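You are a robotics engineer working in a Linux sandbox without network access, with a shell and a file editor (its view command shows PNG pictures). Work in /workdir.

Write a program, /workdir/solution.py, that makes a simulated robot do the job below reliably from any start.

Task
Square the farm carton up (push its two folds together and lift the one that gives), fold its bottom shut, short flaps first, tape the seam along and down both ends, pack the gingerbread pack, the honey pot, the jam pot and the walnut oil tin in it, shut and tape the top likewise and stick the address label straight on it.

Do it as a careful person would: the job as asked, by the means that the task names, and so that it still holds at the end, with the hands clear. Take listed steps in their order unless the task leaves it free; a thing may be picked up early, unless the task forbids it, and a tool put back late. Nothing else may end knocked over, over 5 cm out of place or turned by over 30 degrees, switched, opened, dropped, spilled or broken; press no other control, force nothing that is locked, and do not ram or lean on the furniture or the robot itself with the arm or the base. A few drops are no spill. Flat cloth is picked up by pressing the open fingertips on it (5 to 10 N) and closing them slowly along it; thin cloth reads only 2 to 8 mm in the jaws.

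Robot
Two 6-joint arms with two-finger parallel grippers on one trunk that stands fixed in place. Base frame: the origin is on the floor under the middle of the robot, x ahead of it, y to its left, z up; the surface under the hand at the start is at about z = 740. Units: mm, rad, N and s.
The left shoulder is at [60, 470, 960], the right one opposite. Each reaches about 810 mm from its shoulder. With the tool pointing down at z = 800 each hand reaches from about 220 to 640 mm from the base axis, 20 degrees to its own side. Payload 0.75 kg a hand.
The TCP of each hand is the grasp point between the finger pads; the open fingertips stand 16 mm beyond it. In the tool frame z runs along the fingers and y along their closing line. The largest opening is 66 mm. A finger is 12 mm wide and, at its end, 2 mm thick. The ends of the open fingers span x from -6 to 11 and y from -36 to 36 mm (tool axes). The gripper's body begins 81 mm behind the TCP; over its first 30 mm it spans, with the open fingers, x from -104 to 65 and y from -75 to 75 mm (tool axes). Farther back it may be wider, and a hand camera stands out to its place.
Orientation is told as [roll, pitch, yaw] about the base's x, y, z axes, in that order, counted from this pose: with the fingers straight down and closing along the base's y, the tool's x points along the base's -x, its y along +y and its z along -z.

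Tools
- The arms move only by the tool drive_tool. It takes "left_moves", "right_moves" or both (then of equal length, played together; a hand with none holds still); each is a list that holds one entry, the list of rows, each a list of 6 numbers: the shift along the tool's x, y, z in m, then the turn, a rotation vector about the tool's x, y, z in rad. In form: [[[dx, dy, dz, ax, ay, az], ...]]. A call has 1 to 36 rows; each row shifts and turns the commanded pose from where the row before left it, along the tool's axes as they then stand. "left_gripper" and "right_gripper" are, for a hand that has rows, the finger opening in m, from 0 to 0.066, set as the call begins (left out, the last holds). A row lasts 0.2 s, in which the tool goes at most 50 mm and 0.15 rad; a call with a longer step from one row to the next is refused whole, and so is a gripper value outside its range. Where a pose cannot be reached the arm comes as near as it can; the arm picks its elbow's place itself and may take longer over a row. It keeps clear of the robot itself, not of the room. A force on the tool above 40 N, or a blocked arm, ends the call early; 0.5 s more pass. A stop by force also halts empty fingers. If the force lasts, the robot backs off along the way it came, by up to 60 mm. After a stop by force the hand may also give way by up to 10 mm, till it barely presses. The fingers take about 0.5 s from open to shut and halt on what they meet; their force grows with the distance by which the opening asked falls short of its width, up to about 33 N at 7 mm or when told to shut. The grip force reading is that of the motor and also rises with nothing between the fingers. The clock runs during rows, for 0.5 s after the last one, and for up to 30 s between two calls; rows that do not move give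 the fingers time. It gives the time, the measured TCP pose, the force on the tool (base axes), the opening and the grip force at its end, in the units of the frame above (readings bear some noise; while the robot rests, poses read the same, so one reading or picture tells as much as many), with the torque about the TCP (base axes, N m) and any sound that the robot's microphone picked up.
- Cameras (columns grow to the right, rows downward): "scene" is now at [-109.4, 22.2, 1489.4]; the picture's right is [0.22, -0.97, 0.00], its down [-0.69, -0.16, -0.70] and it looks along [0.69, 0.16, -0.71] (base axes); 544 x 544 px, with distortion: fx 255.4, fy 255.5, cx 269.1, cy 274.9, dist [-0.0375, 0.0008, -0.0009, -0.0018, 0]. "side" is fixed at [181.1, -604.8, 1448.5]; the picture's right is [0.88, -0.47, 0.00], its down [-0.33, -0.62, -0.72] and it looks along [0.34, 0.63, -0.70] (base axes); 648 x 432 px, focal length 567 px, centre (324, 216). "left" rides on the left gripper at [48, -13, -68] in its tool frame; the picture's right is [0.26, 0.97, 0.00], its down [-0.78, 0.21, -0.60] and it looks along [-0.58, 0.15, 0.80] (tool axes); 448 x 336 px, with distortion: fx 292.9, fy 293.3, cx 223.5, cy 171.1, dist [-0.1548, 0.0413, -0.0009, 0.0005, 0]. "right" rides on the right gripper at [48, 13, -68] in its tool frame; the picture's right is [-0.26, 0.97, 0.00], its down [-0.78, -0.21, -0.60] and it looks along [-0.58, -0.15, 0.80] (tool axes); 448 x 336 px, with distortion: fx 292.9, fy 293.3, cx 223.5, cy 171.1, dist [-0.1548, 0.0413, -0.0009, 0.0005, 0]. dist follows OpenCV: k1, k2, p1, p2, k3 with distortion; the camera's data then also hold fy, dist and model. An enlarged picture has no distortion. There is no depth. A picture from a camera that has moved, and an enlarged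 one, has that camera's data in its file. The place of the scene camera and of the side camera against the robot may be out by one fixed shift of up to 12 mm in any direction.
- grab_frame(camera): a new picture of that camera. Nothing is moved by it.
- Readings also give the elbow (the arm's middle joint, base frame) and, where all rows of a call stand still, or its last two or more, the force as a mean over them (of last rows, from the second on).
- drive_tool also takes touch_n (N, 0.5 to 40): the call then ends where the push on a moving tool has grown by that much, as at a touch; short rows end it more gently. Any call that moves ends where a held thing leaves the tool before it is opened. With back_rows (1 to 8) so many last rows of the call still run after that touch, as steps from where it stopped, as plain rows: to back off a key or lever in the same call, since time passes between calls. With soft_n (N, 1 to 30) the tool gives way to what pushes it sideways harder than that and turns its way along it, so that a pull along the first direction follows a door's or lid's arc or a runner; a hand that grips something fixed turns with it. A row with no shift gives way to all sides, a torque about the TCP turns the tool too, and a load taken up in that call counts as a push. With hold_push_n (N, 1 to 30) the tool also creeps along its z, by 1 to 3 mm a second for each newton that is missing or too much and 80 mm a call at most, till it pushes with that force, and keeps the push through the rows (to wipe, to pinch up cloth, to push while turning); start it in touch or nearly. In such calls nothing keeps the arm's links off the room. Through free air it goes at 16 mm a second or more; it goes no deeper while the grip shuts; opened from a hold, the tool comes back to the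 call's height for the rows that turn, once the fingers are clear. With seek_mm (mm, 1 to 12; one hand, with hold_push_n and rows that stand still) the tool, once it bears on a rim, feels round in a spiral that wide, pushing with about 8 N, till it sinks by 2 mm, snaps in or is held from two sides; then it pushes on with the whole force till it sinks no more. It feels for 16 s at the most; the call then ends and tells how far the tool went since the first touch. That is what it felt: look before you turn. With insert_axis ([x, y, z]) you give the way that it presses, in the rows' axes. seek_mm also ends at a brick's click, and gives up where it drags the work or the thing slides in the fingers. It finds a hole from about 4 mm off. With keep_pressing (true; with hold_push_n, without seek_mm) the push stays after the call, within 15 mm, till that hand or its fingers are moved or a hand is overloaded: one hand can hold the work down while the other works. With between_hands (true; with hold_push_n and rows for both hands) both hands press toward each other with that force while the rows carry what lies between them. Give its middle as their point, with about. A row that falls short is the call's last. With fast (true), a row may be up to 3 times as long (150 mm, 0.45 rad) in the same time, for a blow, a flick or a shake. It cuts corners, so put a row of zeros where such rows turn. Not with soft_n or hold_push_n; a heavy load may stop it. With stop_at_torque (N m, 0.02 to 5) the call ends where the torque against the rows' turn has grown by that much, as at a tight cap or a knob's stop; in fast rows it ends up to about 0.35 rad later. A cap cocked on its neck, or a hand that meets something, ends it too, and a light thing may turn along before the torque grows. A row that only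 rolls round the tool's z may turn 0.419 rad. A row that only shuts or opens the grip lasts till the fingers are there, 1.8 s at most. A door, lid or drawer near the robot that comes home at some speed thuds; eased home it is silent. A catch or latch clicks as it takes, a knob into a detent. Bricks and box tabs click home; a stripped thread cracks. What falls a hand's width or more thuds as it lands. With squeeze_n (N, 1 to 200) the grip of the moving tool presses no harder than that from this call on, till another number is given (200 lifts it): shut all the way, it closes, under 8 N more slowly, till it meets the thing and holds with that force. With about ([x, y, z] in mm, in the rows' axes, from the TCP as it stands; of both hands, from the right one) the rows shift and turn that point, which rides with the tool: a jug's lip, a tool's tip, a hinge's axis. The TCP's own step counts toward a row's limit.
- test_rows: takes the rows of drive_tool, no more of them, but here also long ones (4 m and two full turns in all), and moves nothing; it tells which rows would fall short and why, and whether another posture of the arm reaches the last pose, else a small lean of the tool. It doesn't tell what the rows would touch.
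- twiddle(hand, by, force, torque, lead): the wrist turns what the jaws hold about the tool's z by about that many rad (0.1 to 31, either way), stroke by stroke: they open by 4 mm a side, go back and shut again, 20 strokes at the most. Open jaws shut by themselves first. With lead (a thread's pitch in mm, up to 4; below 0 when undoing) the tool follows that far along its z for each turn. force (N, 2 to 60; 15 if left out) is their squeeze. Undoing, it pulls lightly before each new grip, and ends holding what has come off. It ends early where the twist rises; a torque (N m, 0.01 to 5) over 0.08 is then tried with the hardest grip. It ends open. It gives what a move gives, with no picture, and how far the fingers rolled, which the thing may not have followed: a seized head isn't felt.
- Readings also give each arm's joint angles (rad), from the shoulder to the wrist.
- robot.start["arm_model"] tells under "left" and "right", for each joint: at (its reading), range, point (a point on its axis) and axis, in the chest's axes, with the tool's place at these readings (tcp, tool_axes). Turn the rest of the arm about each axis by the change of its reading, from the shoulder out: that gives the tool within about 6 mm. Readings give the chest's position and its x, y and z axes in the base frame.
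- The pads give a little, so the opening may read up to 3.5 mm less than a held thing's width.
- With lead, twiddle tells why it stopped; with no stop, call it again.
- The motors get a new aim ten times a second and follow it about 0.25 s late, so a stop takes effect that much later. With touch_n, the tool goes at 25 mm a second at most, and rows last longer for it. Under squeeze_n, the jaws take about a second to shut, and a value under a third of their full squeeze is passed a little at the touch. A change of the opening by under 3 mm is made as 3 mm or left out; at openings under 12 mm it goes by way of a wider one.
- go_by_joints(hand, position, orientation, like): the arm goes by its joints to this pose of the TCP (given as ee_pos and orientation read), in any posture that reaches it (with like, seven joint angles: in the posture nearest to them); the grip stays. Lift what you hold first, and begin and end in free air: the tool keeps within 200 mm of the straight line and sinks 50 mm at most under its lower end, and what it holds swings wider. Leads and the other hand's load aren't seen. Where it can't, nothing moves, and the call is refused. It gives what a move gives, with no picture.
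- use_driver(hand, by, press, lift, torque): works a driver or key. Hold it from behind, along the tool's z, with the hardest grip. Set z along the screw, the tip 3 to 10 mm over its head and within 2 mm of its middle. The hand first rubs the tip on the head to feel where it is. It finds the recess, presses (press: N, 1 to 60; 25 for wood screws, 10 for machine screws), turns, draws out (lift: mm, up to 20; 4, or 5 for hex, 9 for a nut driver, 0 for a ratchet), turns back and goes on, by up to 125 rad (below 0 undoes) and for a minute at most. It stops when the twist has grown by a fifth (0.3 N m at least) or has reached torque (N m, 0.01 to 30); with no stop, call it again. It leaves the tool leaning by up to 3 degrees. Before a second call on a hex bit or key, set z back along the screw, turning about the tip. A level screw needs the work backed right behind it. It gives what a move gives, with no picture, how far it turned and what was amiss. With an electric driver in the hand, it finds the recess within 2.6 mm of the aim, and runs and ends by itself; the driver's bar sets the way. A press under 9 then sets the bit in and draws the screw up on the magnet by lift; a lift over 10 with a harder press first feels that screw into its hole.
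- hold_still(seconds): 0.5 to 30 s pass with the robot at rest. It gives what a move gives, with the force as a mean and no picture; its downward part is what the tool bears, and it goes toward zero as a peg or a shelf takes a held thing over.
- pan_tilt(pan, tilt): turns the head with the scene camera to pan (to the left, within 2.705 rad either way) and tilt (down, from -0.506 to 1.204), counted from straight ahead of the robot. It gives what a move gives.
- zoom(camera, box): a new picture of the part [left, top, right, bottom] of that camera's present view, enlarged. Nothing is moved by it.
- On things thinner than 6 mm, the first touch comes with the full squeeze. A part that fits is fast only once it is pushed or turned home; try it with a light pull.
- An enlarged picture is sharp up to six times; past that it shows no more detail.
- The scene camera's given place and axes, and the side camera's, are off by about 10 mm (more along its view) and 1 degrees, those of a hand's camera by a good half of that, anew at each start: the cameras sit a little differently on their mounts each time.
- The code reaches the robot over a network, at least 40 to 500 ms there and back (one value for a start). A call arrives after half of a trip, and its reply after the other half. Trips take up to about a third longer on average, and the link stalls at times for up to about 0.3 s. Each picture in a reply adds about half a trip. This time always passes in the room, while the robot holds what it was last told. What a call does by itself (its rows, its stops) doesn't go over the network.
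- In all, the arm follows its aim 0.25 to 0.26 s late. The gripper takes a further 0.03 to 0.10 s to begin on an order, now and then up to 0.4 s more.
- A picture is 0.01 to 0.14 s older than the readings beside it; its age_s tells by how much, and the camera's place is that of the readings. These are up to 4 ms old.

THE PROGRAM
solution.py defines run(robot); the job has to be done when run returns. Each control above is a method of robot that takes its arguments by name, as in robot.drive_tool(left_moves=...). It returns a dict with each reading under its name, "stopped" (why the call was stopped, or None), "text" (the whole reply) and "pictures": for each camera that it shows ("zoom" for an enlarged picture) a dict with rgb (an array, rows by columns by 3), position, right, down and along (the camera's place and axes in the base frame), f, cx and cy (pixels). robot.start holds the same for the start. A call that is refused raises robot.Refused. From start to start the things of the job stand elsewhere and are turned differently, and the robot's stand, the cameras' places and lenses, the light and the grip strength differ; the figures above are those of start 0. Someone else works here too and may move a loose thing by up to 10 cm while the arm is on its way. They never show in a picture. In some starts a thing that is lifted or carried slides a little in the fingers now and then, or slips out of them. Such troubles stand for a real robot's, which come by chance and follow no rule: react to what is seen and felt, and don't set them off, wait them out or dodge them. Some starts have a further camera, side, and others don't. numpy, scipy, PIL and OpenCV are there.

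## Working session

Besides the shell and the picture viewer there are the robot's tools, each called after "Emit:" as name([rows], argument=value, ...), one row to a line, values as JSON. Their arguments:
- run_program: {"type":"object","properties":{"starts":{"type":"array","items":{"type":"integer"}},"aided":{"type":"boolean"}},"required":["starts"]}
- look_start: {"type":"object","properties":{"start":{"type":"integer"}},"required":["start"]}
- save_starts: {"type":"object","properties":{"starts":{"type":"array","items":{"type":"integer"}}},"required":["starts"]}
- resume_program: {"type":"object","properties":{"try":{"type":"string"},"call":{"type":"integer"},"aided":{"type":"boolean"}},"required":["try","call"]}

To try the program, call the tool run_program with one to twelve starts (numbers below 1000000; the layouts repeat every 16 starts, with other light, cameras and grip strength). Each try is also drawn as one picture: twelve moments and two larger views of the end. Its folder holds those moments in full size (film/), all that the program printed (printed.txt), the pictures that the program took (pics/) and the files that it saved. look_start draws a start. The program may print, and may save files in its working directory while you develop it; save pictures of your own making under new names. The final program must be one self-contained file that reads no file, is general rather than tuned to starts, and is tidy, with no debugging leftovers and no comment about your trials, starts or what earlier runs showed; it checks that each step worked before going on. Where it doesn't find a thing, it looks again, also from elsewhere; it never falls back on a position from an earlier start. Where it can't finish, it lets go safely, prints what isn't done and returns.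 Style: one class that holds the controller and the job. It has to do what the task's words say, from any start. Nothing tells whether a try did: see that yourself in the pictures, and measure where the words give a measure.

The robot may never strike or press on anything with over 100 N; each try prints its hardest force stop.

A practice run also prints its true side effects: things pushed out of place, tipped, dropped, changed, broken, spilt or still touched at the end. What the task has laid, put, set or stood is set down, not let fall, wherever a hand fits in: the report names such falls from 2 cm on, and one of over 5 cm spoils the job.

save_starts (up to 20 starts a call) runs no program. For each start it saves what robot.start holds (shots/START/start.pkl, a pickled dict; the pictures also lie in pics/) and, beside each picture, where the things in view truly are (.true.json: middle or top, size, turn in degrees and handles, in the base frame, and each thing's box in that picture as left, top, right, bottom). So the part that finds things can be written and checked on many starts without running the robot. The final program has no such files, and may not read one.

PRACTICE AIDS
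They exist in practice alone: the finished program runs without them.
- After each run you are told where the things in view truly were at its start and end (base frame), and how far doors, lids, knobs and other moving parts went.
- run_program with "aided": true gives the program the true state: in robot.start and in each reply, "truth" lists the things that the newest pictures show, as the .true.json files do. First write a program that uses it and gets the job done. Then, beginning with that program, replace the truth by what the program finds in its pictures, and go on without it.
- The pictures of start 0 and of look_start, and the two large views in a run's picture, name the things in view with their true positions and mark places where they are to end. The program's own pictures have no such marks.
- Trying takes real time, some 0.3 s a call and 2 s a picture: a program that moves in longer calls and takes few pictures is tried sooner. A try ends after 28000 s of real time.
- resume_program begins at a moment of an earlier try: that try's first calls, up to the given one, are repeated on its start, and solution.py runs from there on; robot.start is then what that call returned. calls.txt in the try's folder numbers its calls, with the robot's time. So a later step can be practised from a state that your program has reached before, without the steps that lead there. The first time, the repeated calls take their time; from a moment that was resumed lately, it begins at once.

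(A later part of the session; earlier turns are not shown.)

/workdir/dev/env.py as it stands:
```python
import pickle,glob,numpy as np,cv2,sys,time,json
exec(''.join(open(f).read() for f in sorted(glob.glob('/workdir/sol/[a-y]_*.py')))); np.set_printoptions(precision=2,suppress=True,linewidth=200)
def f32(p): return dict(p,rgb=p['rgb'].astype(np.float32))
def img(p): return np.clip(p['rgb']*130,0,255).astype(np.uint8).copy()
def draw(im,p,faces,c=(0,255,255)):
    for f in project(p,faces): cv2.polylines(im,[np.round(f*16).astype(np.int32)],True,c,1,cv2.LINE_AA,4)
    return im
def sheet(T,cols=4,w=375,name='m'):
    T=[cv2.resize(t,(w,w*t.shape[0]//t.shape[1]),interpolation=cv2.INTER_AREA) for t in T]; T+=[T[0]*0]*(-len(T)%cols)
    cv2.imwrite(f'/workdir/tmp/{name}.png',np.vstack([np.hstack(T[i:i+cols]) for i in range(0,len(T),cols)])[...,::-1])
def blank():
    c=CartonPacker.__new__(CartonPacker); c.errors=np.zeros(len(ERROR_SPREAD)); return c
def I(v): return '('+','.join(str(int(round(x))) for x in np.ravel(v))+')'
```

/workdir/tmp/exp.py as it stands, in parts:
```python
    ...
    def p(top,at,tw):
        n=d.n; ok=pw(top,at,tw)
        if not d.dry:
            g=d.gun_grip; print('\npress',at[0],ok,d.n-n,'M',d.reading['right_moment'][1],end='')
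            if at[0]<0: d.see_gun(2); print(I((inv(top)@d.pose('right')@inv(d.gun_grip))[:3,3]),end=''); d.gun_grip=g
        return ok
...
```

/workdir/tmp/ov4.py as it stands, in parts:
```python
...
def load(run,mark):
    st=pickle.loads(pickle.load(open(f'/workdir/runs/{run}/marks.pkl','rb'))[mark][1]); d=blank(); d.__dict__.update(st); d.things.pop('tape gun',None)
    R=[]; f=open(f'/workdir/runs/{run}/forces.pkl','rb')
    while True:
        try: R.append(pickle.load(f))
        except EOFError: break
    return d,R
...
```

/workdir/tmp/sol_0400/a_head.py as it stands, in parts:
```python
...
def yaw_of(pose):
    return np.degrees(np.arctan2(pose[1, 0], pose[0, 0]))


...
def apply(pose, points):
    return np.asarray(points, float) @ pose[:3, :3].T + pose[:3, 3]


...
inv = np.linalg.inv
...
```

```bash
cd /workdir && cat sol/n_calibrate.py sol/n_watch.py sol/o_clear.py sol/y_job.py
```

```text
    # ---------------------------------------------------------------- seeing

    def look(self, centre, radius):
        """An enlarged picture of the scene camera round a point, its colours relative to the table's grey."""
        view = true_view(self.errors, self.scene)
        size = view["rgb"].shape[1::-1]
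        half = min(int(radius * view["f"] / apply(inv(view["pose"]), centre)[2]), min(size) // 2)
        u, v = np.clip(project(view, centre), half, np.subtract(size, half)).astype(int).tolist()
        picture = self.call("zoom", camera="scene", box=[u - half, v - half, u + half, v + half])["pictures"]["zoom"]
        colours = cv2.GaussianBlur(picture["rgb"].astype(np.float32), (0, 0), 0.7) / self.grey
        return true_view(self.errors, dict(picture, rgb=colours))

    def look_from_hand(self, hand, y):
        """The same from a hand's camera, held high over the table at `y`."""
        self.swing(hand, place(320, y, 1110) @ turn("y", 14) @ DOWN, USUAL_POSTURE)
        self.grip(**{hand: 66})
        height, width = self.robot.start["pictures"][hand]["rgb"].shape[:2]
        picture = self.call("zoom", camera=hand, box=[0, 0, width, height])["pictures"]["zoom"]
        correction = self.pose(hand) @ inv(arm_frames(hand, self.measured_joints(hand))[1])
        picture = dict(picture, pose=correction @ true_view(np.zeros_like(self.errors), picture)["pose"],
                       rgb=cv2.GaussianBlur(picture["rgb"].astype(np.float32), (0, 0), 0.7))
        self.park(hand)
        return dict(picture, rgb=picture["rgb"] / table_grey(picture))

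    def aim_head(self):
        """Turns the head to the table, where it stays."""
        self.call("pan_tilt", pan=-0.05, tilt=0.9)
        self.park(*SIDE)
        self.scene = self.call("grab_frame", camera="scene")["pictures"]["scene"]
        self.grey = table_grey(self.look((420, 0, TABLE), 500))

    def match_fingers(self, hand, joints, width, picture, reach):
        """Points on the outline of the fingers (tool frame), the way out and where they are seen; or None."""
        picture, tool, faces = true_view(self.errors, picture), true_tool(self.errors, hand, joints), finger_ends(width)
        *where, normals = outline(picture, apply(tool, faces), 3)
        points = between(faces, *where)
        points, normals = points[points[:, 2] > -12], normals[points[:, 2] > -12]
        pixels, image = project(picture, apply(tool, points)), darkness(picture)
        fingers, play = (points[:, 1] > 0, points[:, 1] < 0), np.ones((1 + reach // 6,) * 2)
        scores = [shift_scores(image, pixels[finger], normals[finger], reach) for finger in fingers]
        together = sum(cv2.dilate(score, play) for score in scores)
        near = cv2.dilate(np.uint8(together == together.max()), play)
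        for finger, score in zip(fingers, scores):
            pixels[finger] += np.subtract(cv2.minMaxLoc(score, near)[3], reach)
        edges = find_edges(image, pixels, normals, 4)
        seen = np.isfinite(edges)
        if together.max() < 1.3 or seen.mean() < 0.6:
            return None
        return points[seen], normals[seen], (pixels + edges[:, None] * normals)[seen]

    def fit_errors(self, views, reach):
        """Fits the errors of the arms and the camera to pictures of the fingers; gives the hands of those that fit."""
        found = [(view, self.match_fingers(*view, reach)) for view in views]
        found = [(*view, *match) for view, match in found if match]

        def misfits(errors):
            return [np.sum((project(true_view(errors, picture), apply(true_tool(errors, hand, joints), points)) - seen)
                           * normals, axis=1) for hand, joints, _, picture, points, normals, seen in found]

        def residuals(scaled):
            parts = misfits(ERROR_SPREAD @ scaled)
            return np.concatenate([part / np.sqrt(len(part) / 6) for part in parts] + [scaled / 2])

        start = np.linalg.solve(ERROR_SPREAD, self.errors)
        self.errors = ERROR_SPREAD @ least_squares(residuals, start, loss="soft_l1", f_scale=0.7, max_nfev=12).x
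        return [view[0] for view, part in zip(found, misfits(self.errors)) if np.median(np.abs(part)) < 2]

    def calibrate(self):
        """Finds how far the arms and the camera are from where they are read, by looking at the fingertips."""
        self.grip(left=66, right=66)
        views = []
        for _ in range(2):
            for hand, side in SIDE.items():
                for x, y, z, lean, pitch, yaw in SHOWING:
                    self.swing(hand, place(x, side * y, z) @ turn("y", pitch) @ turn("x", -side * lean)
                               @ turn("z", -side * yaw) @ TIP, USUAL_POSTURE)
                    picture = self.look(self.pose(hand)[:3, 3], 105)
                    views.append((hand, self.measured_joints(hand), self.width(hand), picture))
                self.park(hand)
            for reach in (150, 30, 6):
                fitting = self.fit_errors(views, reach)
            self.park(*SIDE)
            if all(fitting.count(hand) >= 6 for hand in SIDE):
                return
        raise Failed("the fingertips can't be made out")

    def evidence(self, picture, *colours):
        """Evidence for these colours; none from the arms, the things on the table or the backdrop."""
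        rows, columns = np.indices(picture["rgb"].shape[:2])
        pixels = project(self.backdrop, on_level(picture, np.dstack([columns, rows]), TABLE))
        hidden = sample(self.backdrop["alike"], pixels) > 0
        for hand in SIDE:
            offsets, foot = arm_errors(self.errors, hand)
            frames, tool = arm_frames(hand, self.measured_joints(hand) + offsets)
            arm = paint(picture, np.concatenate([apply(foot @ tool, HAND_COVER), apply(foot @ frames[3], FOREARM_COVER)]))
            hidden |= (arm > 0) & coloured(picture, "grey")
        for name, pose in self.obstacles("poster", "platform", "label").items():
            thing = paint(picture, apply(pose, shape(*(block(*part) for part in BULK[name]))))
            hidden |= (cv2.dilate(thing, np.ones((7, 7))) > 0) & coloured(picture, *colours)
        own = cv2.medianBlur(np.uint8(coloured(picture, *colours)), 3) > 0
        return evidence_for(picture, own) * ~hidden

    def see_carton(self, *others, **changes):
        """The carton's place, fitted from how it was and the changes that are expected.

        One of the other guesses is taken only if it fits clearly better.
        """
        expected = self.carton._replace(**changes)
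        for radius, reach in ((250, 0), (400, 80)):
            picture = self.look(carton_parts(expected).mean((0, 1)), radius)
            evidence = self.evidence(picture, "card", "shaded card", "tape")
            fits = [(fit_carton(picture, evidence, guess._replace(pose=shift(x, y) @ guess.pose)), guess is expected)
                    for guess in (expected, *others) for x in {-reach, 0, reach} for y in {-reach, 0, reach}]
            best = max(fits, key=lambda fit: fit[0].match + 0.008 * fit[1])[0]
            if best.match > 0.96:
                self.carton = best
                return best.pose
        raise Failed(f"the carton isn't seen {expected.posture}")

    def change_carton(self, action, **outcome):
        """Does something to the carton, and again as long as it is seen unchanged."""
        for _ in range(3):
            wanted = self.carton._replace(**outcome)
            try:
                action()
            except Stopped:
                self.back_off()
                self.see_carton(wanted)
            else:
                self.park(*SIDE)
                self.see_carton(self.carton, **outcome)
            if self.carton.posture == wanted.posture and np.allclose(self.carton.flaps, wanted.flaps, atol=17):
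                return
        raise Failed("the carton stays as it was")

    def slide_carton(self, spot):
        """Unless the carton is at `spot`, takes it between the fingertips of both hands and slides it there."""
        def tips(pose, side, gap=0.0):
            return pose @ shift(0, side * (WIDE + 4 + gap), height) @ turn("x", -side * 42) @ TIP

        height = self.upper_face()[2, 3] - TABLE - 30
        for _ in range(2):
            box = self.carton.pose
            if distance(box, spot) < 25 and abs(wrap(yaw_of(box) - yaw_of(spot))) < 8:
                return
            way = [box, box] + [blend(box, spot, share / 4) for share in range(5)]
            try:
                for hand, side in SIDE.items():
                    self.swing(hand, shift(z=130) @ tips(box, side, 50), USUAL_POSTURE)
                self.both(lambda s: tips(box, s, 25), grip={"left": 0, "right": 0}, step=22)
                self.both(lambda s: tips(box, s), step=6)
                self.both(lambda s: [tips(pose, s) for pose in way], step=9, wait=1, between_hands=True, hold_push_n=8)
                self.both(lambda s: tips(spot, s, 30), step=8)
                self.both(lambda s: shift(z=110) @ tips(spot, s, 50))
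                self.park(*SIDE)
            except Stopped:
                self.back_off()
            self.see_carton(self.carton, pose=spot)

    def see_gun(self, count=4):
        """Finds how the gun lies in the hand: its pivot between the pads, its twist, and how far it has slid."""
        picture = self.look(apply(self.pose("right") @ inv(self.gun_grip), (-140, 20, 0)), 200)
        seam = paint(picture, apply(self.upper_face(), [block(-LONG, LONG, -28, 28, 0, 0)]))
        evidence = self.evidence(picture, "red", "tape") * (seam == 0)
        self.gun_grip, match = fit_gun(picture, evidence, self.pose("right"), self.gun_grip, count)
        if match < 0.15:
            raise Stopped("the tape gun isn't seen in the hand")

    def upper_face(self):
        return self.carton.pose @ shift(z=192 if self.carton.posture == "bottom up" else 113)

    def views(self):
        """Pictures of the table: the whole, its halves, and at last what the hands' cameras see of it."""
        yield self.look((430, -50, TABLE), 720)
        for y in (250, -300):
            yield self.look((430, y, TABLE), 430)
        for hand, y in itertools.product(SIDE, (150, 430)):
            yield self.look_from_hand(hand, SIDE[hand] * y)

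    def look_closely(self, name, pose):
        parts = apply(pose, LOOKS[name][1]).reshape(-1, 3)
        picture = self.look((parts.min(0) + parts.max(0)) / 2, 70 + 0.7 * np.ptp(parts, axis=0).max())
        return find_thing(picture, name, pose)

    def find(self, name, overview=None):
        """Where a thing is now. It is looked for where it last was, then all over the table."""
        def sightings():
            if name in self.things:
                yield self.look_closely(name, self.things[name])
            for picture in itertools.chain([overview] if overview else [], self.views()):
                pose, match = find_thing(picture, name)
                if match > 0.5:
                    yield self.look_closely(name, pose)
                if match > 0.8:
                    yield pose, match

        for pose, match in sightings():
            if match >= 0.75:
                self.things[name] = pose
                return pose
        raise Failed(f"the {name} can't be found")

    def lies_still(self, name):
        """Whether a thing is still where it was seen, now that a hand has come close to it."""
        pose, match = self.look_closely(name, self.things[name])
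        return match > 0.6 and distance(pose, self.things[name]) < (7 if name in GOODS else 12)

    def survey(self):
        overview = next(self.views())
        for name in LOOKS:
            self.find(name, overview)
        self.gun_home = self.things["tape gun"]

    def note_backdrop(self):
        """Notes what else has the carton's or the tape gun's colours: the poster's drawings, the floor."""
        picture = self.look((450, -40, 800), 480)
        flat = paint(picture, apply(self.things["flat carton"], shape(block(-146, 146, -200, 200, 0, 14))))
        alike = np.uint8(coloured(picture, "card", "shaded card", "tape", "red")) * (flat == 0)
        alike = cv2.dilate(cv2.morphologyEx(alike, cv2.MORPH_CLOSE, np.ones((3, 21))), np.ones((5, 5)))
        self.backdrop = dict(picture, alike=alike.astype(np.float32), rgb=None, tint=None)

    def obstacles(self, *but):
        return {name: pose for name, pose in self.things.items() if name in BULK and name not in but}

    def can_follow(self, hand, poses, near=USUAL_POSTURE):
        """Whether the hand can go through these poses, with something to spare in each joint."""
        joints = None
        for a, b in zip(poses, poses[1:] or poses):
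            for share in np.linspace(0, 1, 2 + int(np.linalg.norm(rotation_vector(inv(a) @ b)) / 0.3)):
                after = self.solve(hand, blend(a, b, share), near if joints is None else joints, 0.15)
                if after is None or after[2] < 0.5 or joints is not None and np.abs(after - joints).max() > 0.9:
                    return False
                joints = after
        return True

    # ---------------------------------------------------------------- making room

    def holds(self, name, pitches, any_side=False):
        """Ways to hold a thing from above, as tool poses in the thing's frame."""
        size = GOODS[name][1]
        step = 15 if size[0] == size[1] else 90 if any_side and size[0] < 55 else 180
        return [turn("z", yaw) @ shift(z=size[2] - 2) @ turn("y", pitch) @ DOWN @ shift(-2)
                for pitch in pitches for yaw in range(0, 360, step)]

    def grasp_room(self, name, grasp):
        """The room round the open hand at a grasp, or less than none if it can't get there."""
        if not self.can_follow(GOODS[name][0], [shift(z=HOVER) @ grasp, grasp]):
            return -np.inf
        return gap(apply(grasp, hand_points(66)), self.obstacles(name))

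    def pick(self, name, choose):
        """Lifts a thing by the hold that `choose` gives for its pose, and gives that hold."""
        hand, size, squeeze = GOODS[name][:3]
        for attempt in range(6):
            pose = self.find(name)
            hold = choose(pose)
            grasp = pose @ hold
            with suppress(Stopped):
                self.swing(hand, shift(z=HOVER) @ grasp, USUAL_POSTURE)
                self.move(**{hand: shift(z=55) @ grasp}, grip={hand: 66})
                if attempt > 2 or self.lies_still(name):
                    self.move(**{hand: grasp}, step=12)
                    self.move(**{hand: grasp}, grip={hand: 0}, wait=6, squeeze_n=squeeze)
                    if abs(self.width(hand) + 2 - size[int(abs(hold[1, 1]) > 0.7)]) < 7:
                        self.move(**{hand: [shift(z=45) @ grasp, shift(z=HOVER) @ grasp]}, step=22)
                        self.put_back[hand] = lambda: self.bring_back(hand, grasp)
                        return hold
            self.grip(**{hand: 66})
            self.rise(hand, grasp[2, 3] + HOVER)
            self.park(hand)
        raise Failed(f"the {name} can't be picked up")

    def set_down(self, hand, grasp):
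        self.move(**{hand: shift(z=14) @ grasp}, step=16)
        self.move(**{hand: shift(z=-3) @ grasp}, step=5, wait=1)
        if self.pose(hand)[2, 3] > grasp[2, 3] + 12:
            raise Stopped("something is in the way")
        self.put_back.pop(hand, None)
        self.move(**{hand: grasp}, grip={hand: min(66, self.width(hand) + 12)}, wait=3, squeeze_n=200)

    def bring_back(self, hand, grasp):
        if self.holds_something(hand):
            self.rise(hand, CARRY)
            self.move(**{hand: at_height(grasp, CARRY)})
            self.set_down(hand, grasp)

    def move_aside(self, name, keep_clear):
        """Sets a thing down where it is out of the way and within easy reach."""
        hand, size = GOODS[name][:2]
        picture, others = next(self.views()), self.obstacles(name)
        bare = coloured(picture, "grey") | (paint(picture, apply(self.things[name], shape(block(*BULK[name][0])))) > 0)
        body, chosen = lattice(*BULK[name][0]), []

        def is_free(spot):
            return (gap(keep_clear, {name: spot}) > 15 and gap(apply(spot, body), others) > 30
                    and bare[paint(picture, apply(spot, shape(drum(0, 0, size[0] / 2 + 10, 0, 0)))) > 0].mean() > 0.8
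                    and self.packing_holds(name, spot, BOX_SPOT, 15))

        def choose(pose):
            spots = [place(x, SIDE[hand] * y, TABLE, yaw) for x in range(300, 560, 25) for y in range(180, 640, 25)
                     for yaw in (range(0, 360, 45) if size[0] != size[1] else [yaw_of(pose)])]
            spots.sort(key=lambda spot: distance(spot, pose) + distance(spot, place(340, SIDE[hand] * 330))
                       + abs(wrap(yaw_of(spot) - yaw_of(pose))) / 3)
            holds = [(self.grasp_room(name, pose @ hold), hold) for hold in self.holds(name, (0, -15, 15, -30, 30, -45, 45), True)]
            holds = [hold for room, hold in holds if room >= min(15, max(room for room, _ in holds)) and room > -5]
            for spot in filter(is_free, spots) if holds else ():
                for hold in holds:
                    if (self.grasp_room(name, spot @ hold) > 10 and self.can_follow(
                            hand, [shift(z=HOVER) @ pose @ hold, shift(z=HOVER) @ spot @ hold])):
                        chosen.append(spot)
                        return hold
            raise Failed(f"the {name} can't be moved aside")

        hold = self.pick(name, choose)
        grasp = chosen[-1] @ hold
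        try:
            self.move(**{hand: shift(z=HOVER) @ grasp})
            self.set_down(hand, grasp)
            self.things[name] = chosen[-1]
            self.move(**{hand: [grasp @ shift(z=-26), shift(z=HOVER) @ grasp]}, step=22)
        except Stopped:
            self.back_off()
        self.park(hand)
        self.find(name)

    def work_points(self, flat, along):
        """The room needed to square the carton up at `flat`, with the hands at `along` on its folds."""
        hands = [self.fold_pose(flat @ shift(along), side, y, 0, lean) for side, y, lean in ((1, 198, 43), (-1, -202, 32))]
        return np.concatenate([swept([flat, shift(z=68) @ flat], FLAT_POINTS), swept(hands, hand_points())])

    def plan_work(self, flat):
        """Where to square the carton up, clear of what has to stay put, and where to push on its folds."""
        fixed = self.obstacles(*GOODS)

        def cost(plan):
            goal, along = plan
            (x, y), points = goal[:2, 3], self.work_points(*plan)
            return (20 * max(0, 12 - gap(points, fixed)) + 2 * max(0, 400 - x) + max(0, x - 400) + abs(along + 10)
                    + 0.5 * abs(y + 100) + 0.2 * distance(goal, flat) + 3 * abs(yaw_of(goal))
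                    + sum(20 for name in GOODS if gap(points, {name: self.things[name]}) < 10))

        return min(((place(x, y, TABLE, yaw), along) for x in range(352, 425, 8) for y in range(-192, -9, 14)
                    for yaw in (-5, 0, 5) for along in (-40, -10, 20)), key=cost)

    def plan_drag(self, flat, goal):
        """Poses from `flat` to `goal`, on the least bent way that keeps clear of what has to stay put."""
        fixed = self.obstacles(*GOODS)
        count = 1 + int(abs(wrap(yaw_of(goal) - yaw_of(flat))) / 8 + distance(goal, flat) / 60)

        def way(bend):
            return [shift(*np.multiply(bend, np.sin(np.pi * share) ** 0.5)) @ blend(flat, goal, share)
                    for share in np.linspace(0, 1, count + 1)[1:-1]] + [goal]

        return way(min(((x, y) for x in range(-120, 1, 20) for y in range(-100, 101, 25)), key=lambda bend:
                       np.hypot(*bend) + 20 * max(0, 12 - gap(swept(way(bend), FLAT_POINTS), fixed))))

    def drag(self, way):
        """Presses on the flat carton with both hands' fingertips and slides it along."""
        def tips(hand, spot, z=11.0):
            return [shift(*apply(pose, (*spot, z))) @ turn("x", -SIDE[hand] * 20) @ TIP for pose in way]

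        def works(hand, spot):
            return (self.can_follow(hand, [shift(z=HOVER) @ tips(hand, spot)[0]] + tips(hand, spot))
                    and gap(swept(tips(hand, spot), hand_points()), self.obstacles()) > 12)

        spots = [(x, y) for x in range(-100, 101, 25) for y in (-150, -110, -70, -30, 0, 60, 105, 150)]
        chosen = {hand: next((spot for spot in sorted(spots, key=lambda spot: -min(
            side * pose[1, 3] for pose in tips(hand, spot))) if works(hand, spot)), None) for hand, side in SIDE.items()}
        if None in chosen.values():
            raise Failed("the flat carton is out of reach")
        left, right = (tips(hand, chosen[hand]) for hand in SIDE)
        if min(a[1, 3] - b[1, 3] for a, b in zip(left, right)) < 120:
            raise Failed("the flat carton is out of reach")
        self.swing("left", shift(z=HOVER) @ left[0], USUAL_POSTURE)
        self.swing("right", shift(z=HOVER) @ right[0], USUAL_POSTURE)
        self.move(shift(z=25) @ left[0], shift(z=25) @ right[0], grip={"left": 0, "right": 0})
        if self.lies_still("flat carton"):
            self.touch_down(11, left=left[0], right=right[0])
            self.move(*([at_height(pose, self.aim[hand][2, 3]) for pose in path] for hand, path in zip(SIDE, (left, right))),
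                      step=12, wait=1)
            self.things["flat carton"] = way[-1]
        self.move(*(shift(z=HOVER) @ self.aim[hand] for hand in SIDE), step=20)
        self.park(*SIDE)

    def make_room(self):
        """Brings the flat carton to where both hands can work on it, and the goods out of the way."""
        goal, along = self.plan_work(self.things["flat carton"])
        room = min(10, gap(self.work_points(goal, along), self.obstacles(*GOODS)))
        for round_ in range(12):
            flat = self.find("flat carton")
            there = (distance(flat, goal) < 20 and abs(wrap(yaw_of(flat) - yaw_of(goal))) < 4
                     and flat[0, 3] > goal[0, 3] - 6 - round_
                     and gap(self.work_points(flat, along), self.obstacles(*GOODS)) > room - 4 - round_)
            way = [flat] if there else [flat] + self.plan_drag(flat, goal)
            keep_clear = np.concatenate([swept(way[1:] or way, FLAT_POINTS), self.work_points(way[-1], along), self.later_points()])
            crowded = [name for name in GOODS if gap(keep_clear, {name: self.things[name]}) < 10
                       or not self.packing_holds(name, self.things[name], BOX_SPOT)]
            for name in sorted(crowded, key=lambda name: gap(keep_clear, {name: self.things[name]})):
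                self.move_aside(name, np.concatenate([keep_clear, apply(flat, FLAT_POINTS)]))
            if there and not crowded:
                return flat, along
            if not crowded:
                self.drag([pose for pose in way if abs(wrap(yaw_of(pose) - yaw_of(flat))) < 48])
        raise Failed("the flat carton can't be brought within reach")

    def later_points(self):
        """The room needed for the standing carton and at the tape gun's handle."""
        grasp = self.gun_handle(self.things["tape gun"])
        return np.concatenate([apply(shift(z=TABLE), lattice(200, 520, -200, 150, 30, 30)), apply(grasp, hand_points(66))])

    # ---------------------------------------------------------------- the job

    def look_round(self):
        self.aim_head()
        self.calibrate()
        self.survey()

    def turn_over(self):
        self.change_carton(self.tip_over, posture="on its end", pose=TURN_SPOT, flaps=OPEN)
        self.change_carton(self.turn_upright, posture="upright", pose=BOX_SPOT, flaps=OPEN)

    def pack_all(self):
        self.change_carton(self.splay_long_flaps, flaps=SPLAYED)
        for name in GOODS:
            self.pack(name)

    def stick_label(self):
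        askew = self.take_label()
        for action in (lambda: self.lay_label(askew), lambda: self.press_label(self.see_label())):
            try:
                action()
            except Stopped:
                self.back_off()
        if abs(yaw_of(inv(self.carton.pose) @ self.see_label())) > 8:
            raise Failed("the label lies askew")

    def do_job(self):
        steps = [("finding the things", self.look_round),
                 ("squaring the carton up", self.square_up),
                 ("folding the bottom", self.fold_bottom),
                 ("taping the bottom", lambda: self.seal(self.shut_long_flaps)),
                 ("turning the carton over", self.turn_over),
                 ("packing", self.pack_all),
                 ("shutting and taping the top", lambda: self.seal(self.shut_top)),
                 ("sticking the label on", self.stick_label)]
        for done, (_, step) in enumerate(steps):
            try:
                step()
            except Failed as failure:
                with suppress(Failed):
                    self.back_off()
                print(f"Stopped, because {failure}. Not done: {', '.join(name for name, _ in steps[done:])}.")
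                return
        print("The carton is packed, taped and labelled.")
```

```bash
cd /workdir && cat dev/harness.py | head -150; cat tmp/exp.py; cat tmp/f.py; cat tmp/g.py; cat dev/b; ls runs/134_start32 runs/134_start32/film; tail -30 runs/134_start32/printed.txt
```

```text
# ===== dev harness =====
import pickle, sys, traceback
np.set_printoptions(precision=2,suppress=True,linewidth=200)
def I(v): return '('+','.join(str(int(round(x))) for x in np.ravel(v))+')'
def P(p): return I([*p[:2,3],yaw_of(p)])
class Dev(CartonPacker):
    use_truth=True; verbose=1
    def __init__(s,robot,src=None,mark=None):
        s.dry=robot.__class__.__name__=='Fake'
        if src:
            s.put_back={}; s.gun_home=None
            s.marks=pickle.load(open(f'/workdir/runs/{src}/marks.pkl','rb')); n,state=s.marks[mark]
            s.marks={k:v for k,v in s.marks.items() if v[0]<=n}; dry=s.dry
            s.__dict__.update(pickle.loads(state)); s.robot=robot; s.dry=dry; s.gun_home=s.things['tape gun'] if s.gun_home is None else s.gun_home; s.carton=s.carton and Carton(*s.carton); pickle.dump(s.marks,open('marks.pkl','wb'))
        else:
            s.n=0; s.seen={}; s.truth={}; s.marks={}; s.off=np.zeros(2)
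            super().__init__(robot); s.note(robot.start)
        s.snaps=0; s.w={'left':66,'right':66}
        if s.dry and not src: s.backdrop=0; s.things=pickle.load(open('/workdir/dev/lay.pkl','rb'))[robot.number%16]; s.things['flat carton']=place(400,-100); s.gun_home=s.things['tape gun']
    def note(s,r):
        t=r.get('truth')
        if t:
            t=t['things'] if isinstance(t,dict) and 'things' in t else t
            if isinstance(t,dict): t=[x for v in t.values() for x in (v['things'] if isinstance(v,dict) else v)]
            s.seen={x['name']:x for x in t}; s.truth.update(s.seen)
    def call(s,control,**k):
        n=len(s.heard); r=super().call(control,**k); s.n+=1; s.note(r)
        who='/'.join(f.name for f in traceback.extract_stack()[:-1] if f.name not in('move','both','grip','roll','swing','call','<lambda>','<module>') and 'solution' in f.filename)[-40:]
        if r.get('stopped'): print(f'  #{s.n} {who} STOPPED',r['stopped'][8:90])
        for key in r:
            if control=='drive_tool' and not key.startswith(('left','right','stops so','chest','head','time','stopped','text','pictures','truth','dry','heard')): print(f'  #{s.n}',key[:40],str(r[key])[:110])
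        if len(s.heard)>n: s.sounds=getattr(s,'sounds',[])+[f'{s.n}:'+','.join(h[7:] for h in s.heard[n:]).replace('rip','r').replace(', ','')]
        return r
    def move(s,left=None,right=None,**k):
        show=k.pop('show',False); ok=super().move(left,right,**k)
        for h,x in (('left',left),('right',right)):
            if x is not None and (show or s.verbose>1): s.show(h)
            if x is not None and not s.dry:
                who=[f.name for f in traceback.extract_stack()[:-1] if f.name not in('move','both','grip','roll','flip_wrist','set_down')][-1]
                with open('forces.pkl','ab') as f: pickle.dump((s.n,who,h,s.measured_joints(h),s.joints[h],s.heading[h],s.load[h],s.reading[h+'_wrist_force'],s.reading[h+'_moment'],s.pose(h),s.aim[h]),f)
        return ok
    def show(s,h):
        p,a=s.pose(h),s.aim[h]
        print(f"#{s.n} {h[0]} p{I(p[:3,3])} e{I(p[:3,3]-a[:3,3])} r{I(np.degrees(rotation_vector(p@inv(a))))} F{I(s.reading[h+'_wrist_force'])} w{s.width(h)}")
    def mark(s,name):
        st={k:v for k,v in s.__dict__.items() if k not in('robot','marks') and not callable(v)}; st['reading']={k:v for k,v in s.reading.items() if k!='pictures'}
        st['carton']=st.get('carton') and tuple(st['carton']); st['sounds']=[]; s.marks[name]=(s.n,pickle.dumps(st)); pickle.dump(s.marks,open('marks.pkl','wb'))
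        print(f"== {name} {s.n}",*(s.sounds if hasattr(s,'sounds') else ()),end='\n' if name in ('label','taped') else ' '); s.sounds=[]
    # dry-run stand-ins
    def measured_joints(s,h): return s.joints[h] if s.dry and h in s.joints else super().measured_joints(h)
    def width(s,h): return s.w[h] if s.dry else super().width(h)
    def pick(s,name,choose):
        def chosen(pose):
            h=choose(pose); s.w[GOODS[name][0]]=GOODS[name][1][int(abs(h[1,1])>0.7)]; return h
        return super().pick(name,chosen)
    def pry_open(s,front,height):
        if s.dry:
            with suppress(AttributeError): super().pry_open(front,height)
            return True
        n=s.n; ok=super().pry_open(front,height); print('  pry',n,s.n,P(front),height,ok,I(s.force('right'))); return ok
    def look(s,c,r):
        if s.dry: return {'pose':shift(-109,0,1490)@turn('z',-90)@turn('x',-141),'f':340.,'cx':272.,'cy':272.,'rgb':np.ones((544,544,3),np.float32)}
        return super().look(c,r)
    def look_closely(s,name,pose): return (s.things[name],float(not(name=='label' and s.aim['left'][1,3]<200))) if s.dry else super().look_closely(name,pose)
    def take_gun(s,*a):
        s.w['right']=22; super().take_gun(*a)
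    def pose(s,h): return s.aim[h] if s.dry and h in s.aim else super().pose(h)
    def begin(s):
        if s.dry: return s.park(*SIDE)
        s.aim_head(); s.calibrate(); s.survey(); s.pic()
        k=[k for k in GOODS if k in s.truth]
        if k: s.off=np.median([s.things[n][:2,3]-s.truth[n]['centre'][:2] for n in k],0)
        s.mark('cal')
    def pic(s,cam='scene'): return s.call('grab_frame',camera=cam)['pictures'][cam]
    def state(s):
        return ' '.join(f"{''.join(w[0] for w in k.split()[2:4])}={t['now']:.0f}" for k,t in sorted(s.seen.items()) if 'now' in t)
    def peek(s,tag=''):
        s.pic(); t=s.seen.get('farm carton'); print('   ',tag,s.state(),t and (I(t['centre']),t['yaw'],t['tilt']))
    def zoomat(s,P,mag=4,cam='scene'):
        pic=s.pic(cam); H,W=pic['rgb'].shape[:2]; d=np.array(P)-pic['position']; z=d@pic['along']
        w,h=W/mag/2,H/mag/2; u=np.clip(pic['cx']+pic['f']*(d@pic['right'])/z,w,W-w); v=np.clip(pic['cy']+pic['f']*(d@pic['down'])/z,h,H-h)
        return s.call('zoom',camera=cam,box=[int(u-w),int(v-h),int(u+w),int(v+h)])['pictures']['zoom']
    def centre(s,k): return np.array(s.seen[k]['centre'],float)+(*s.off,0)
    def evidence(s,p,*colours):
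        e=super().evidence(p,*colours); s.last=(dict(p,rgb=p['rgb'].astype(np.float16),tint=None),e.astype(np.float16)); return e
    def snap(s,tag,extra):
        if not getattr(s,'last',None): return
        p,e=s.last; s.last=None; del p['tint']
        pickle.dump((tag,p,s.seen,s.off,extra,{h:(s.pose(h),s.width(h)) for h in SIDE},s.things,e),open(f'snap_{s.n:03d}_{tag}.pkl','wb'))
    def lies_still(s,name):
        if s.dry: return True
        p,m=s.look_closely(name,s.things[name]); d=distance(p,s.things[name]); ok=super().lies_still(name)
        if not ok or m<0.72 or d>(4 if name in GOODS else 7): print('  still',s.n,name,'%.2f %.0f'%(m,d),ok)
        return ok
    def find(s,name,*a):
        old=s.things.get(name); p=super().find(name,*a)
        if old is not None and name!='flat carton' and distance(old,p)>16: print('  jump',s.n,name,P(old),P(p))
        return p
    def see_label(s):
        if s.dry: return s.label_spot()
        p=super().see_label(); d=inv(s.label_spot())@p; print(' label',I(d[:2,3]),'%.1f'%yaw_of(d),end=' '); return p
    def plan_label(s,l):
        p=super().plan_label(l); print(' plan',p,end=' '); return p
    def back_off(s):
        print('  back_off',s.n); super().back_off()
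    def see_carton(s,*o,**k):
        want=s.carton._replace(**k)
        if s.dry: s.carton=want; return want.pose
        try: return super().see_carton(*o,**k)
        finally:
            c=s.carton; s.snap('carton',(tuple(want),tuple(c))); t=s.seen.get('farm carton')
            e=t and I(min((apply(c.pose,(0,y,0))[:2]-s.centre('farm carton')[:2] for y in ((0,) if c.posture=='on its side' else (-82,82))),key=np.linalg.norm))
            if s.verbose or c.match<0.975 or e and max(map(abs,eval(e)))>8 or distance(c.pose,want.pose)>35 or c.posture!=want.posture or not np.allclose(c.flaps,want.flaps,atol=14): print('  ',s.n,c.posture[-6:],P(c.pose),round(c.corner),I(c.flaps),'%.3f'%c.match,e or '',s.state() if s.verbose>1 else '')
    def tape_lies(s):
        if s.dry: return True
        ok=super().tape_lies(); ok or print("    tape NOT all there",s.n); return ok
    def has_heard(s,x,*a): return x=='rip' if s.dry else super().has_heard(x,*a)

    def see_gun(s,count=4):
        if s.dry: return
        g=s.gun_grip
        try: super().see_gun(count)
        finally:
            s.snap('gun',(g,s.gun_grip)); print(' g',I(s.gun_grip[::2,3]) if count>2 else '',I(np.degrees(rotation_vector(inv(GUN_GRIP)@s.gun_grip))[1:]),end='',sep='')

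    def trace(s,fn,*a,after=None,**k):
        mv=s.move; v=s.verbose; s.verbose=2
        def move(*a,**k):
            r=mv(*a,**k); (after or (lambda k:s.peek()))(k); return r
        s.move=move
        try: return fn(*a,**k)
        finally: del s.move; s.verbose=v
    def goods(s,box=None):
        s.pic(); box=np.eye(4) if box is None else box
        print('    ',*[f"{k[:3]}{I(apply(inv(box),s.centre(k)))}y{t['yaw']:.0f}t{t['tilt']}" for k,t in s.seen.items() if k in GOODS])
    def far(s,top):
        p=top@shift(135,-50,25)@turn('z',180)@turn('y',-25)@turn('x',-25)@DOWN; q=(0.5,0.8,1,0.7,1.4,-2.4)
        s.swing('right',shift(-40,-60,110)@p,q); s.move(right=p); s.pic('right'); s.move(right=shift(-40,-60,110)@p); s.park('right')
    def steps(s,first=None,last=None):
        S=dict(cal=s.begin,squared=s.square_up,folded=s.fold_bottom,taped=lambda:s.seal(s.shut_long_flaps),over=s.turn_over,packed=s.pack_all,taped2=lambda:s.seal(s.shut_top),label=s.stick_label)
        K=list(S)
        for k in K[K.index(first)+1 if first else 0:K.index(last)+1 if last else None]:
            try: S[k]()
            except Exception as e:
                if s.dry: raise
                print('FAILED',type(e).__name__,k,*getattr(s,'sounds',()),str(e)[:100],[f.name for f in traceback.extract_tb(e.__traceback__)][1:]); [s.show(h) for h in SIDE]; s.peek(); s.look((350,-20,850),260)
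                if 'side' in s.robot.start.get('pictures',{}): s.pic('side')
                return
@safely
def run(robot):
    n=number(robot)
    src,mark={38:('122_start38','folded'),32:('122_start32','packed'),40:('122_start40','folded'),6:('122_start38','folded')}[n]
    d=Dev(robot,src,mark); d.verbose=0
    pw=d.press_on_wall
    def p(top,at,tw):
        n=d.n; ok=pw(top,at,tw)
        if not d.dry:
            g=d.gun_grip; print('\npress',at[0],ok,d.n-n,'M',d.reading['right_moment'][1],end='')
            if at[0]<0: d.see_gun(2); print(I((inv(top)@d.pose('right')@inv(d.gun_grip))[:3,3]),end=''); d.gun_grip=g
        return ok
    d.press_on_wall=p
    lies=d.tape_lies
    def once():
        ok=lies(); print('lies',ok); 
        if d.dry: return ok
        d.zoomat(apply(d.upper_face(),(0,0,0)),4.5); raise Failed('end')
    d.tape_lies=once
    d.steps(mark,{'folded':'taped','packed':'taped2'}[mark])
exec(open('/workdir/dev/env.py').read())
for fn in sorted(glob.glob(f'/workdir/runs/{sys.argv[1]}*/forces.pkl')):
    f=open(fn,'rb'); print(fn.split('/')[-2]); last=None
    while True:
        try: n,who,h,qm,q,hd,load,F,M,p,a=pickle.load(f)
        except EOFError: break
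        if who in sys.argv[2:]: print(('\n' if n!=last else '')+f" {n} {h[0]} tip{I(apply(p,(0,0,16)))} e{I(apply(p,(0,0,16))-apply(a,(0,0,16)))} F{I(F)}",end=''); last=n
    print()
# g.py RUN func.. : per call, roller in the frame of the top face (nominal gun grip), with force, moment
exec(open('/workdir/dev/env.py').read())
r=sys.argv[1]; snaps=sorted(glob.glob(f'/workdir/runs/{r}/snap_*.pkl')); lo,hi=int(sys.argv[2]),int(sys.argv[3])
for f in snaps:
    n=int(f.split('snap_')[1][:3]); tag,p,seen,off,extra,*_=pickle.load(open(f,'rb'))
    if tag=='carton' and n<lo: c=Carton(*extra[1]); top=c.pose@shift(z=192 if c.posture=='bottom up' else 113)
    if tag=='gun' and n<=lo: g=extra[1]
    if tag=='carton' and n>hi: d=inv(c.pose)@Carton(*extra[1]).pose; print('box moved',I([*d[:2,3],yaw_of(d)])); break
f=open(f'/workdir/runs/{r}/forces.pkl','rb')
while True:
    try: n,who,h,qm,q,hd,load,F,M,p,a=pickle.load(f)
    except EOFError: break
    if lo<=n<=hi and h=='left': print(n,'left',I(apply(inv(top)@p,(0,0,16))),I(F))
    if lo<=n<=hi and h=='right': print(n,I((inv(top)@a@inv(g))[:3,3]),I((inv(top)@p@inv(g))[:3,3]),'F',I(F),'M',M)
#!/bin/bash
# build solution.py = sol parts + harness + experiment from stdin (or -r: the last one), then dry-run
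if [ "$2" != "-r" ]; then cat > /workdir/tmp/exp.py; fi
cat /workdir/sol/[a-y]_*.py /workdir/dev/harness.py /workdir/tmp/exp.py > /workdir/solution.py; python3 /workdir/dev/dry2.py $1
runs/134_start32:
calls.txt
film
film.png
forces.pkl
marks.pkl
pics
printed.txt
snap_552_carton.pkl
snap_563_gun.pkl
snap_566_gun.pkl
snap_571_gun.pkl
snap_576_gun.pkl
snap_581_gun.pkl
snap_590_gun.pkl
snap_598_gun.pkl
snap_601_gun.pkl
snap_604_gun.pkl
solution.py

runs/134_start32/film:
00_1050s.png
01_1050s.png
02_1106s.png
03_1106s.png
04_1165s.png
05_1165s.png
06_1228s.png
07_1228s.png
08_1261s.png
09_1261s.png
10_1262s.png
11_1262s.png
 g(-179,-12)(2,-2) g(-188,-9)(3,1)
press 120 8 1 M -0.57 g(2,1) g(-191,-11)(4,4)
press 120 8 1 M -1.03 g(2,4) g(3,7)
press -119 None 6 M 0.9 g(9,-9)(-127,-17,-27) g(9,-2)
press -119 -2 1 M 0.67 g(10,-5)(-129,2,-31)FAILED KeyError taped2 568:r 572:snapr 573:rr 575:snap 578:r 579:r 582:r 583:rr 586:rr 603:r 605:r 607:snap 'left' ['<lambda>', 'seal', 'tape', 'put_gun_back', 'lay_gun_down', 'find', 'find', 'sightings', 'views', 'look_from_hand']
#623 l p(321,151,1113) e(1,1,3) r(0,0,0) F(-1,0,-5) w65.8
#623 r p(329,-471,1134) e(-1,-1,4) r(0,0,0) F(2,0,-1) w50.6
     bt=90 bw=92 ft=90 lb=90 lt=90 lw=88 rb=90 rt=90 rw=88 ('(341,-90,797)', 171.0, 90)
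```

```bash
cd /workdir && sed -n '606,624p' runs/134_start32/calls.txt | cut -c1-200; python3 - <<'E'
exec(open('/workdir/dev/env.py').read())
for r in ('134_start32','133_start38','130_start32','122_start32','122_start41','122_start38','122_start40','122_start35'):
    f=open(f'runs/{r}/forces.pkl','rb'); print(r)
    m=pickle.load(open(f'runs/{r}/marks.pkl','rb'))
    home=pickle.loads(m['cal'][1])['things']['tape gun']; print(' home',I([*home[:3,3],yaw_of(home)]))
    while True:
        try: n,who,h,qm,q,hd,load,F,M,p,a=pickle.load(f)
        except EOFError: break
        if who in('lay_gun_down',): print('  ',n,who,I(apply(inv(home),p[:3,3])),'e',I(p[:3,3]-a[:3,3]),'F',I(F),'M',M)
E
```

```text
606 1223.3 s drive_tool
607 1227.7 s drive_tool
608 1234.0 s drive_tool
609 1235.6 s drive_tool
610 1238.4 s drive_tool
611 1240.2 s drive_tool
612 1244.5 s drive_tool
613 1246.2 s drive_tool
614 1249.6 s drive_tool
615 1251.6 s go_by_joints
616 1252.0 s zoom
617 1252.6 s zoom
618 1253.5 s zoom
619 1254.1 s zoom
620 1254.7 s zoom
621 1255.6 s zoom
622 1258.7 s go_by_joints
623 1260.8 s drive_tool
624 1261.2 s grab_frame
134_start32
 home (454,-432,740,4)
   610 lay_gun_down (3,-20,208) e (4,-2,1) F (-9,0,-2) M [0.13, 0.11, 0.05]
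   611 lay_gun_down (3,-19,144) e (4,-2,7) F (1,-1,8) M [0.18, -0.25, 0.07]
   612 lay_gun_down (-36,-18,23) e (3,-1,2) F (0,0,6) M [0.17, -0.16, 0.05]
   613 lay_gun_down (-38,-19,19) e (1,-2,-2) F (0,1,2) M [-0.02, -0.18, 0.04]
133_start38
 home (405,-383,740,10)
   473 lay_gun_down (-1,-18,206) e (0,-1,-1) F (1,0,1) M [-0.16, 0.6, 0.01]
   474 lay_gun_down (-2,-19,136) e (0,-3,-1) F (2,0,1) M [-0.22, 0.57, 0.01]
   475 lay_gun_down (-38,-15,21) e (1,2,0) F (2,2,5) M [-0.28, 0.26, -0.04]
   476 lay_gun_down (-39,-15,19) e (-1,2,-2) F (5,1,7) M [-0.26, 0.26, -0.08]
130_start32
 home (454,-432,740,4)
   604 lay_gun_down (-9,-9,229) e (1,0,4) F (4,0,0) M [0.05, 0.22, 0.02]
   659 lay_gun_down (0,-19,208) e (0,-2,-1) F (-9,0,-4) M [-0.14, 0.56, 0.05]
   660 lay_gun_down (-3,-19,138) e (-2,-2,-1) F (2,0,0) M [-0.14, 0.54, 0.0]
   661 lay_gun_down (-39,-19,24) e (0,-2,1) F (2,0,5) M [0.05, 0.08, 0.03]
   662 lay_gun_down (-40,-18,21) e (-1,-1,-2) F (1,-1,2) M [-0.01, -0.16, 0.04]
122_start32
 home (454,-432,740,4)
   397 lay_gun_down (-2,-17,207) e (-1,0,0) F (-8,-1,-4) M [-0.02, 0.54, 0.0]
   398 lay_gun_down (-1,-18,136) e (0,-1,0) F (0,1,0) M [-0.13, 0.53, 0.01]
   399 lay_gun_down (-37,-19,23) e (2,-2,2) F (3,0,3) M [-0.23, 0.07, -0.07]
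   400 lay_gun_down (-40,-18,20) e (-1,-2,-1) F (-2,1,3) M [-0.06, -0.23, 0.02]
   588 lay_gun_down (-34,20,266) e (0,0,4) F (-1,0,-4) M [0.08, -0.16, 0.01]
   641 lay_gun_down (-4,-19,207) e (-3,-2,0) F (-9,0,-4) M [-0.01, 0.57, 0.0]
   642 lay_gun_down (-3,-19,136) e (-2,-2,-1) F (0,1,1) M [-0.12, 0.5, 0.03]
   643 lay_gun_down (-39,-20,22) e (0,-3,1) F (0,0,3) M [-0.19, -0.19, -0.1]
   644 lay_gun_down (-41,-20,20) e (-2,-3,-2) F (0,0,4) M [-0.04, -0.17, 0.06]
   697 lay_gun_down (0,-19,207) e (0,-2,0) F (-10,0,-4) M [-0.11, 0.54, 0.04]
   698 lay_gun_down (-4,-20,137) e (-3,-3,0) F (1,-1,1) M [-0.12, 0.51, 0.04]
   699 lay_gun_down (-40,-20,22) e (0,-3,1) F (2,0,2) M [-0.21, 0.13, -0.06]
   700 lay_gun_down (-41,-20,21) e (-2,-3,0) F (-1,0,2) M [0.01, -0.22, 0.01]
   751 lay_gun_down (-3,-18,213) e (-3,-1,0) F (-10,0,-5) M [-0.07, 0.48, -0.03]
   752 lay_gun_down (-3,-18,141) e (-2,-1,-2) F (1,-1,1) M [-0.14, 0.47, 0.05]
   753 lay_gun_down (-39,-19,29) e (0,-2,2) F (2,1,2) M [-0.16, -0.01, -0.01]
   754 lay_gun_down (-41,-18,26) e (-2,-2,-1) F (2,1,3) M [0.01, 0.17, 0.02]
122_start41
 home (463,-487,740,-9)
   325 lay_gun_down (-2,-18,207) e (-1,-1,-2) F (-11,1,-6) M [0.01, 0.56, -0.01]
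   326 lay_gun_down (0,-20,138) e (0,-3,0) F (2,1,1) M [-0.1, 0.59, 0.02]
   327 lay_gun_down (-37,-17,22) e (1,0,0) F (3,-2,3) M [-0.23, 0.06, -0.24]
   328 lay_gun_down (-39,-16,20) e (0,1,-2) F (2,-1,3) M [0.02, 0.08, -0.04]
   493 lay_gun_down (-32,14,251) e (1,-1,3) F (1,0,-3) M [0.06, -0.14, 0.03]
   513 lay_gun_down (-3,-17,206) e (-2,0,-1) F (-11,0,-6) M [-0.03, 0.16, 0.01]
   514 lay_gun_down (-1,-16,137) e (0,1,0) F (1,0,0) M [0.0, 0.53, -0.02]
   515 lay_gun_down (-37,-16,23) e (2,1,2) F (4,-1,3) M [-0.28, 0.06, -0.1]
   516 lay_gun_down (-39,-16,21) e (0,1,0) F (4,0,3) M [0.01, 0.06, -0.04]
122_start38
 home (405,-383,740,10)
   469 lay_gun_down (-2,-17,204) e (-1,0,-2) F (1,1,0) M [-0.12, 0.58, 0.0]
   470 lay_gun_down (-2,-19,136) e (-1,-2,-1) F (0,0,1) M [-0.21, 0.6, 0.01]
   471 lay_gun_down (-39,-18,22) e (0,-1,1) F (0,0,6) M [-0.28, 0.27, -0.15]
   472 lay_gun_down (-41,-17,19) e (-2,-1,-2) F (2,-2,11) M [-0.2, 0.27, -0.2]
   524 lay_gun_down (-2,-19,204) e (-1,-2,-2) F (-1,1,0) M [-0.14, 0.59, -0.01]
   525 lay_gun_down (-2,-20,136) e (-1,-3,-1) F (1,-1,1) M [-0.18, 0.57, 0.02]
   526 lay_gun_down (-39,-18,21) e (0,-1,0) F (-1,-1,7) M [-0.3, 0.25, -0.04]
   527 lay_gun_down (-41,-18,19) e (-2,-2,-2) F (2,-1,10) M [-0.33, 0.13, -0.06]
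   580 lay_gun_down (-3,-18,204) e (-2,-2,-3) F (0,1,0) M [-0.1, 0.61, -0.01]
   581 lay_gun_down (-2,-18,134) e (-1,-2,-2) F (2,2,0) M [-0.22, 0.59, 0.02]
   582 lay_gun_down (-39,-16,21) e (0,1,0) F (0,0,7) M [-0.25, 0.2, -0.21]
   583 lay_gun_down (-40,-16,19) e (-1,1,-2) F (2,-2,10) M [-0.02, 0.39, -0.06]
   635 lay_gun_down (-2,-19,204) e (-1,-2,-2) F (1,0,0) M [-0.09, 0.63, -0.04]
   636 lay_gun_down (-3,-21,135) e (-2,-4,-2) F (1,-1,1) M [-0.1, 0.57, -0.03]
   637 lay_gun_down (-39,-18,21) e (0,-1,0) F (1,-1,8) M [-0.29, 0.18, -0.2]
   638 lay_gun_down (-40,-17,19) e (-1,0,-2) F (2,1,11) M [-0.27, 0.3, -0.08]
122_start40
 home (468,-509,740,5)
   250 lay_gun_down (-2,-17,219) e (-1,-1,0) F (0,-1,-10) M [-0.12, -0.01, 0.0]
   251 lay_gun_down (-1,-15,150) e (-1,2,1) F (2,0,1) M [-0.11, 0.55, 0.03]
   252 lay_gun_down (-32,-19,48) e (8,-1,15) F (-6,0,32) M [0.26, 0.62, 0.18]
   253 lay_gun_down (-40,-18,33) e (0,-1,0) F (2,0,3) M [0.02, 0.08, 0.02]
   287 lay_gun_down (-2,-19,205) e (-1,-2,-2) F (-10,2,-4) M [-0.01, 0.58, -0.03]
   288 lay_gun_down (-4,-20,136) e (-3,-3,0) F (2,-1,0) M [-0.1, 0.6, 0.1]
   289 lay_gun_down (-39,-19,23) e (1,-2,2) F (4,-1,3) M [-0.16, 0.13, -0.1]
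   290 lay_gun_down (-40,-18,21) e (-1,-1,0) F (3,-1,3) M [0.05, 0.14, -0.02]
   339 lay_gun_down (-2,-18,210) e (-1,-1,0) F (-9,1,-6) M [-0.01, 0.59, 0.02]
   340 lay_gun_down (-2,-18,141) e (-2,-1,1) F (2,-1,0) M [-0.11, 0.56, 0.01]
   341 lay_gun_down (-37,-19,27) e (2,-2,3) F (2,0,4) M [-0.13, 0.01, -0.06]
   342 lay_gun_down (-38,-19,24) e (1,-2,0) F (1,-1,3) M [-0.02, -0.02, -0.04]
   505 lay_gun_down (-3,-21,207) e (-2,-4,0) F (-10,1,-6) M [-0.02, 0.57, -0.04]
   506 lay_gun_down (-2,-20,138) e (-1,-3,1) F (3,-1,1) M [-0.11, 0.6, -0.01]
   507 lay_gun_down (-39,-19,25) e (1,-2,4) F (3,1,2) M [-0.09, 0.1, 0.1]
   508 lay_gun_down (-42,-19,22) e (-3,-3,1) F (2,0,3) M [-0.07, 0.11, 0.05]
122_start35
 home (346,-499,740,-2)
   337 lay_gun_down (-3,-17,210) e (-2,0,0) F (0,0,1) M [-0.01, 0.58, -0.02]
   338 lay_gun_down (-4,-17,140) e (-3,0,0) F (1,-1,2) M [-0.04, 0.58, 0.03]
   339 lay_gun_down (-38,-19,26) e (1,-2,1) F (4,-1,5) M [0.16, 0.14, 0.05]
   340 lay_gun_down (-41,-18,24) e (-2,-1,0) F (0,0,2) M [-0.11, -0.3, 0.02]
   504 lay_gun_down (-4,-17,206) e (-3,0,-1) F (-1,0,1) M [0.04, 0.6, 0.02]
   505 lay_gun_down (-2,-17,137) e (-1,0,0) F (0,0,2) M [-0.05, 0.63, 0.01]
   506 lay_gun_down (-38,-19,22) e (1,-2,1) F (3,-2,4) M [-0.15, 0.02, -0.11]
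   507 lay_gun_down (-40,-18,20) e (-1,-1,-1) F (2,-1,4) M [0.03, 0.03, -0.03]
```

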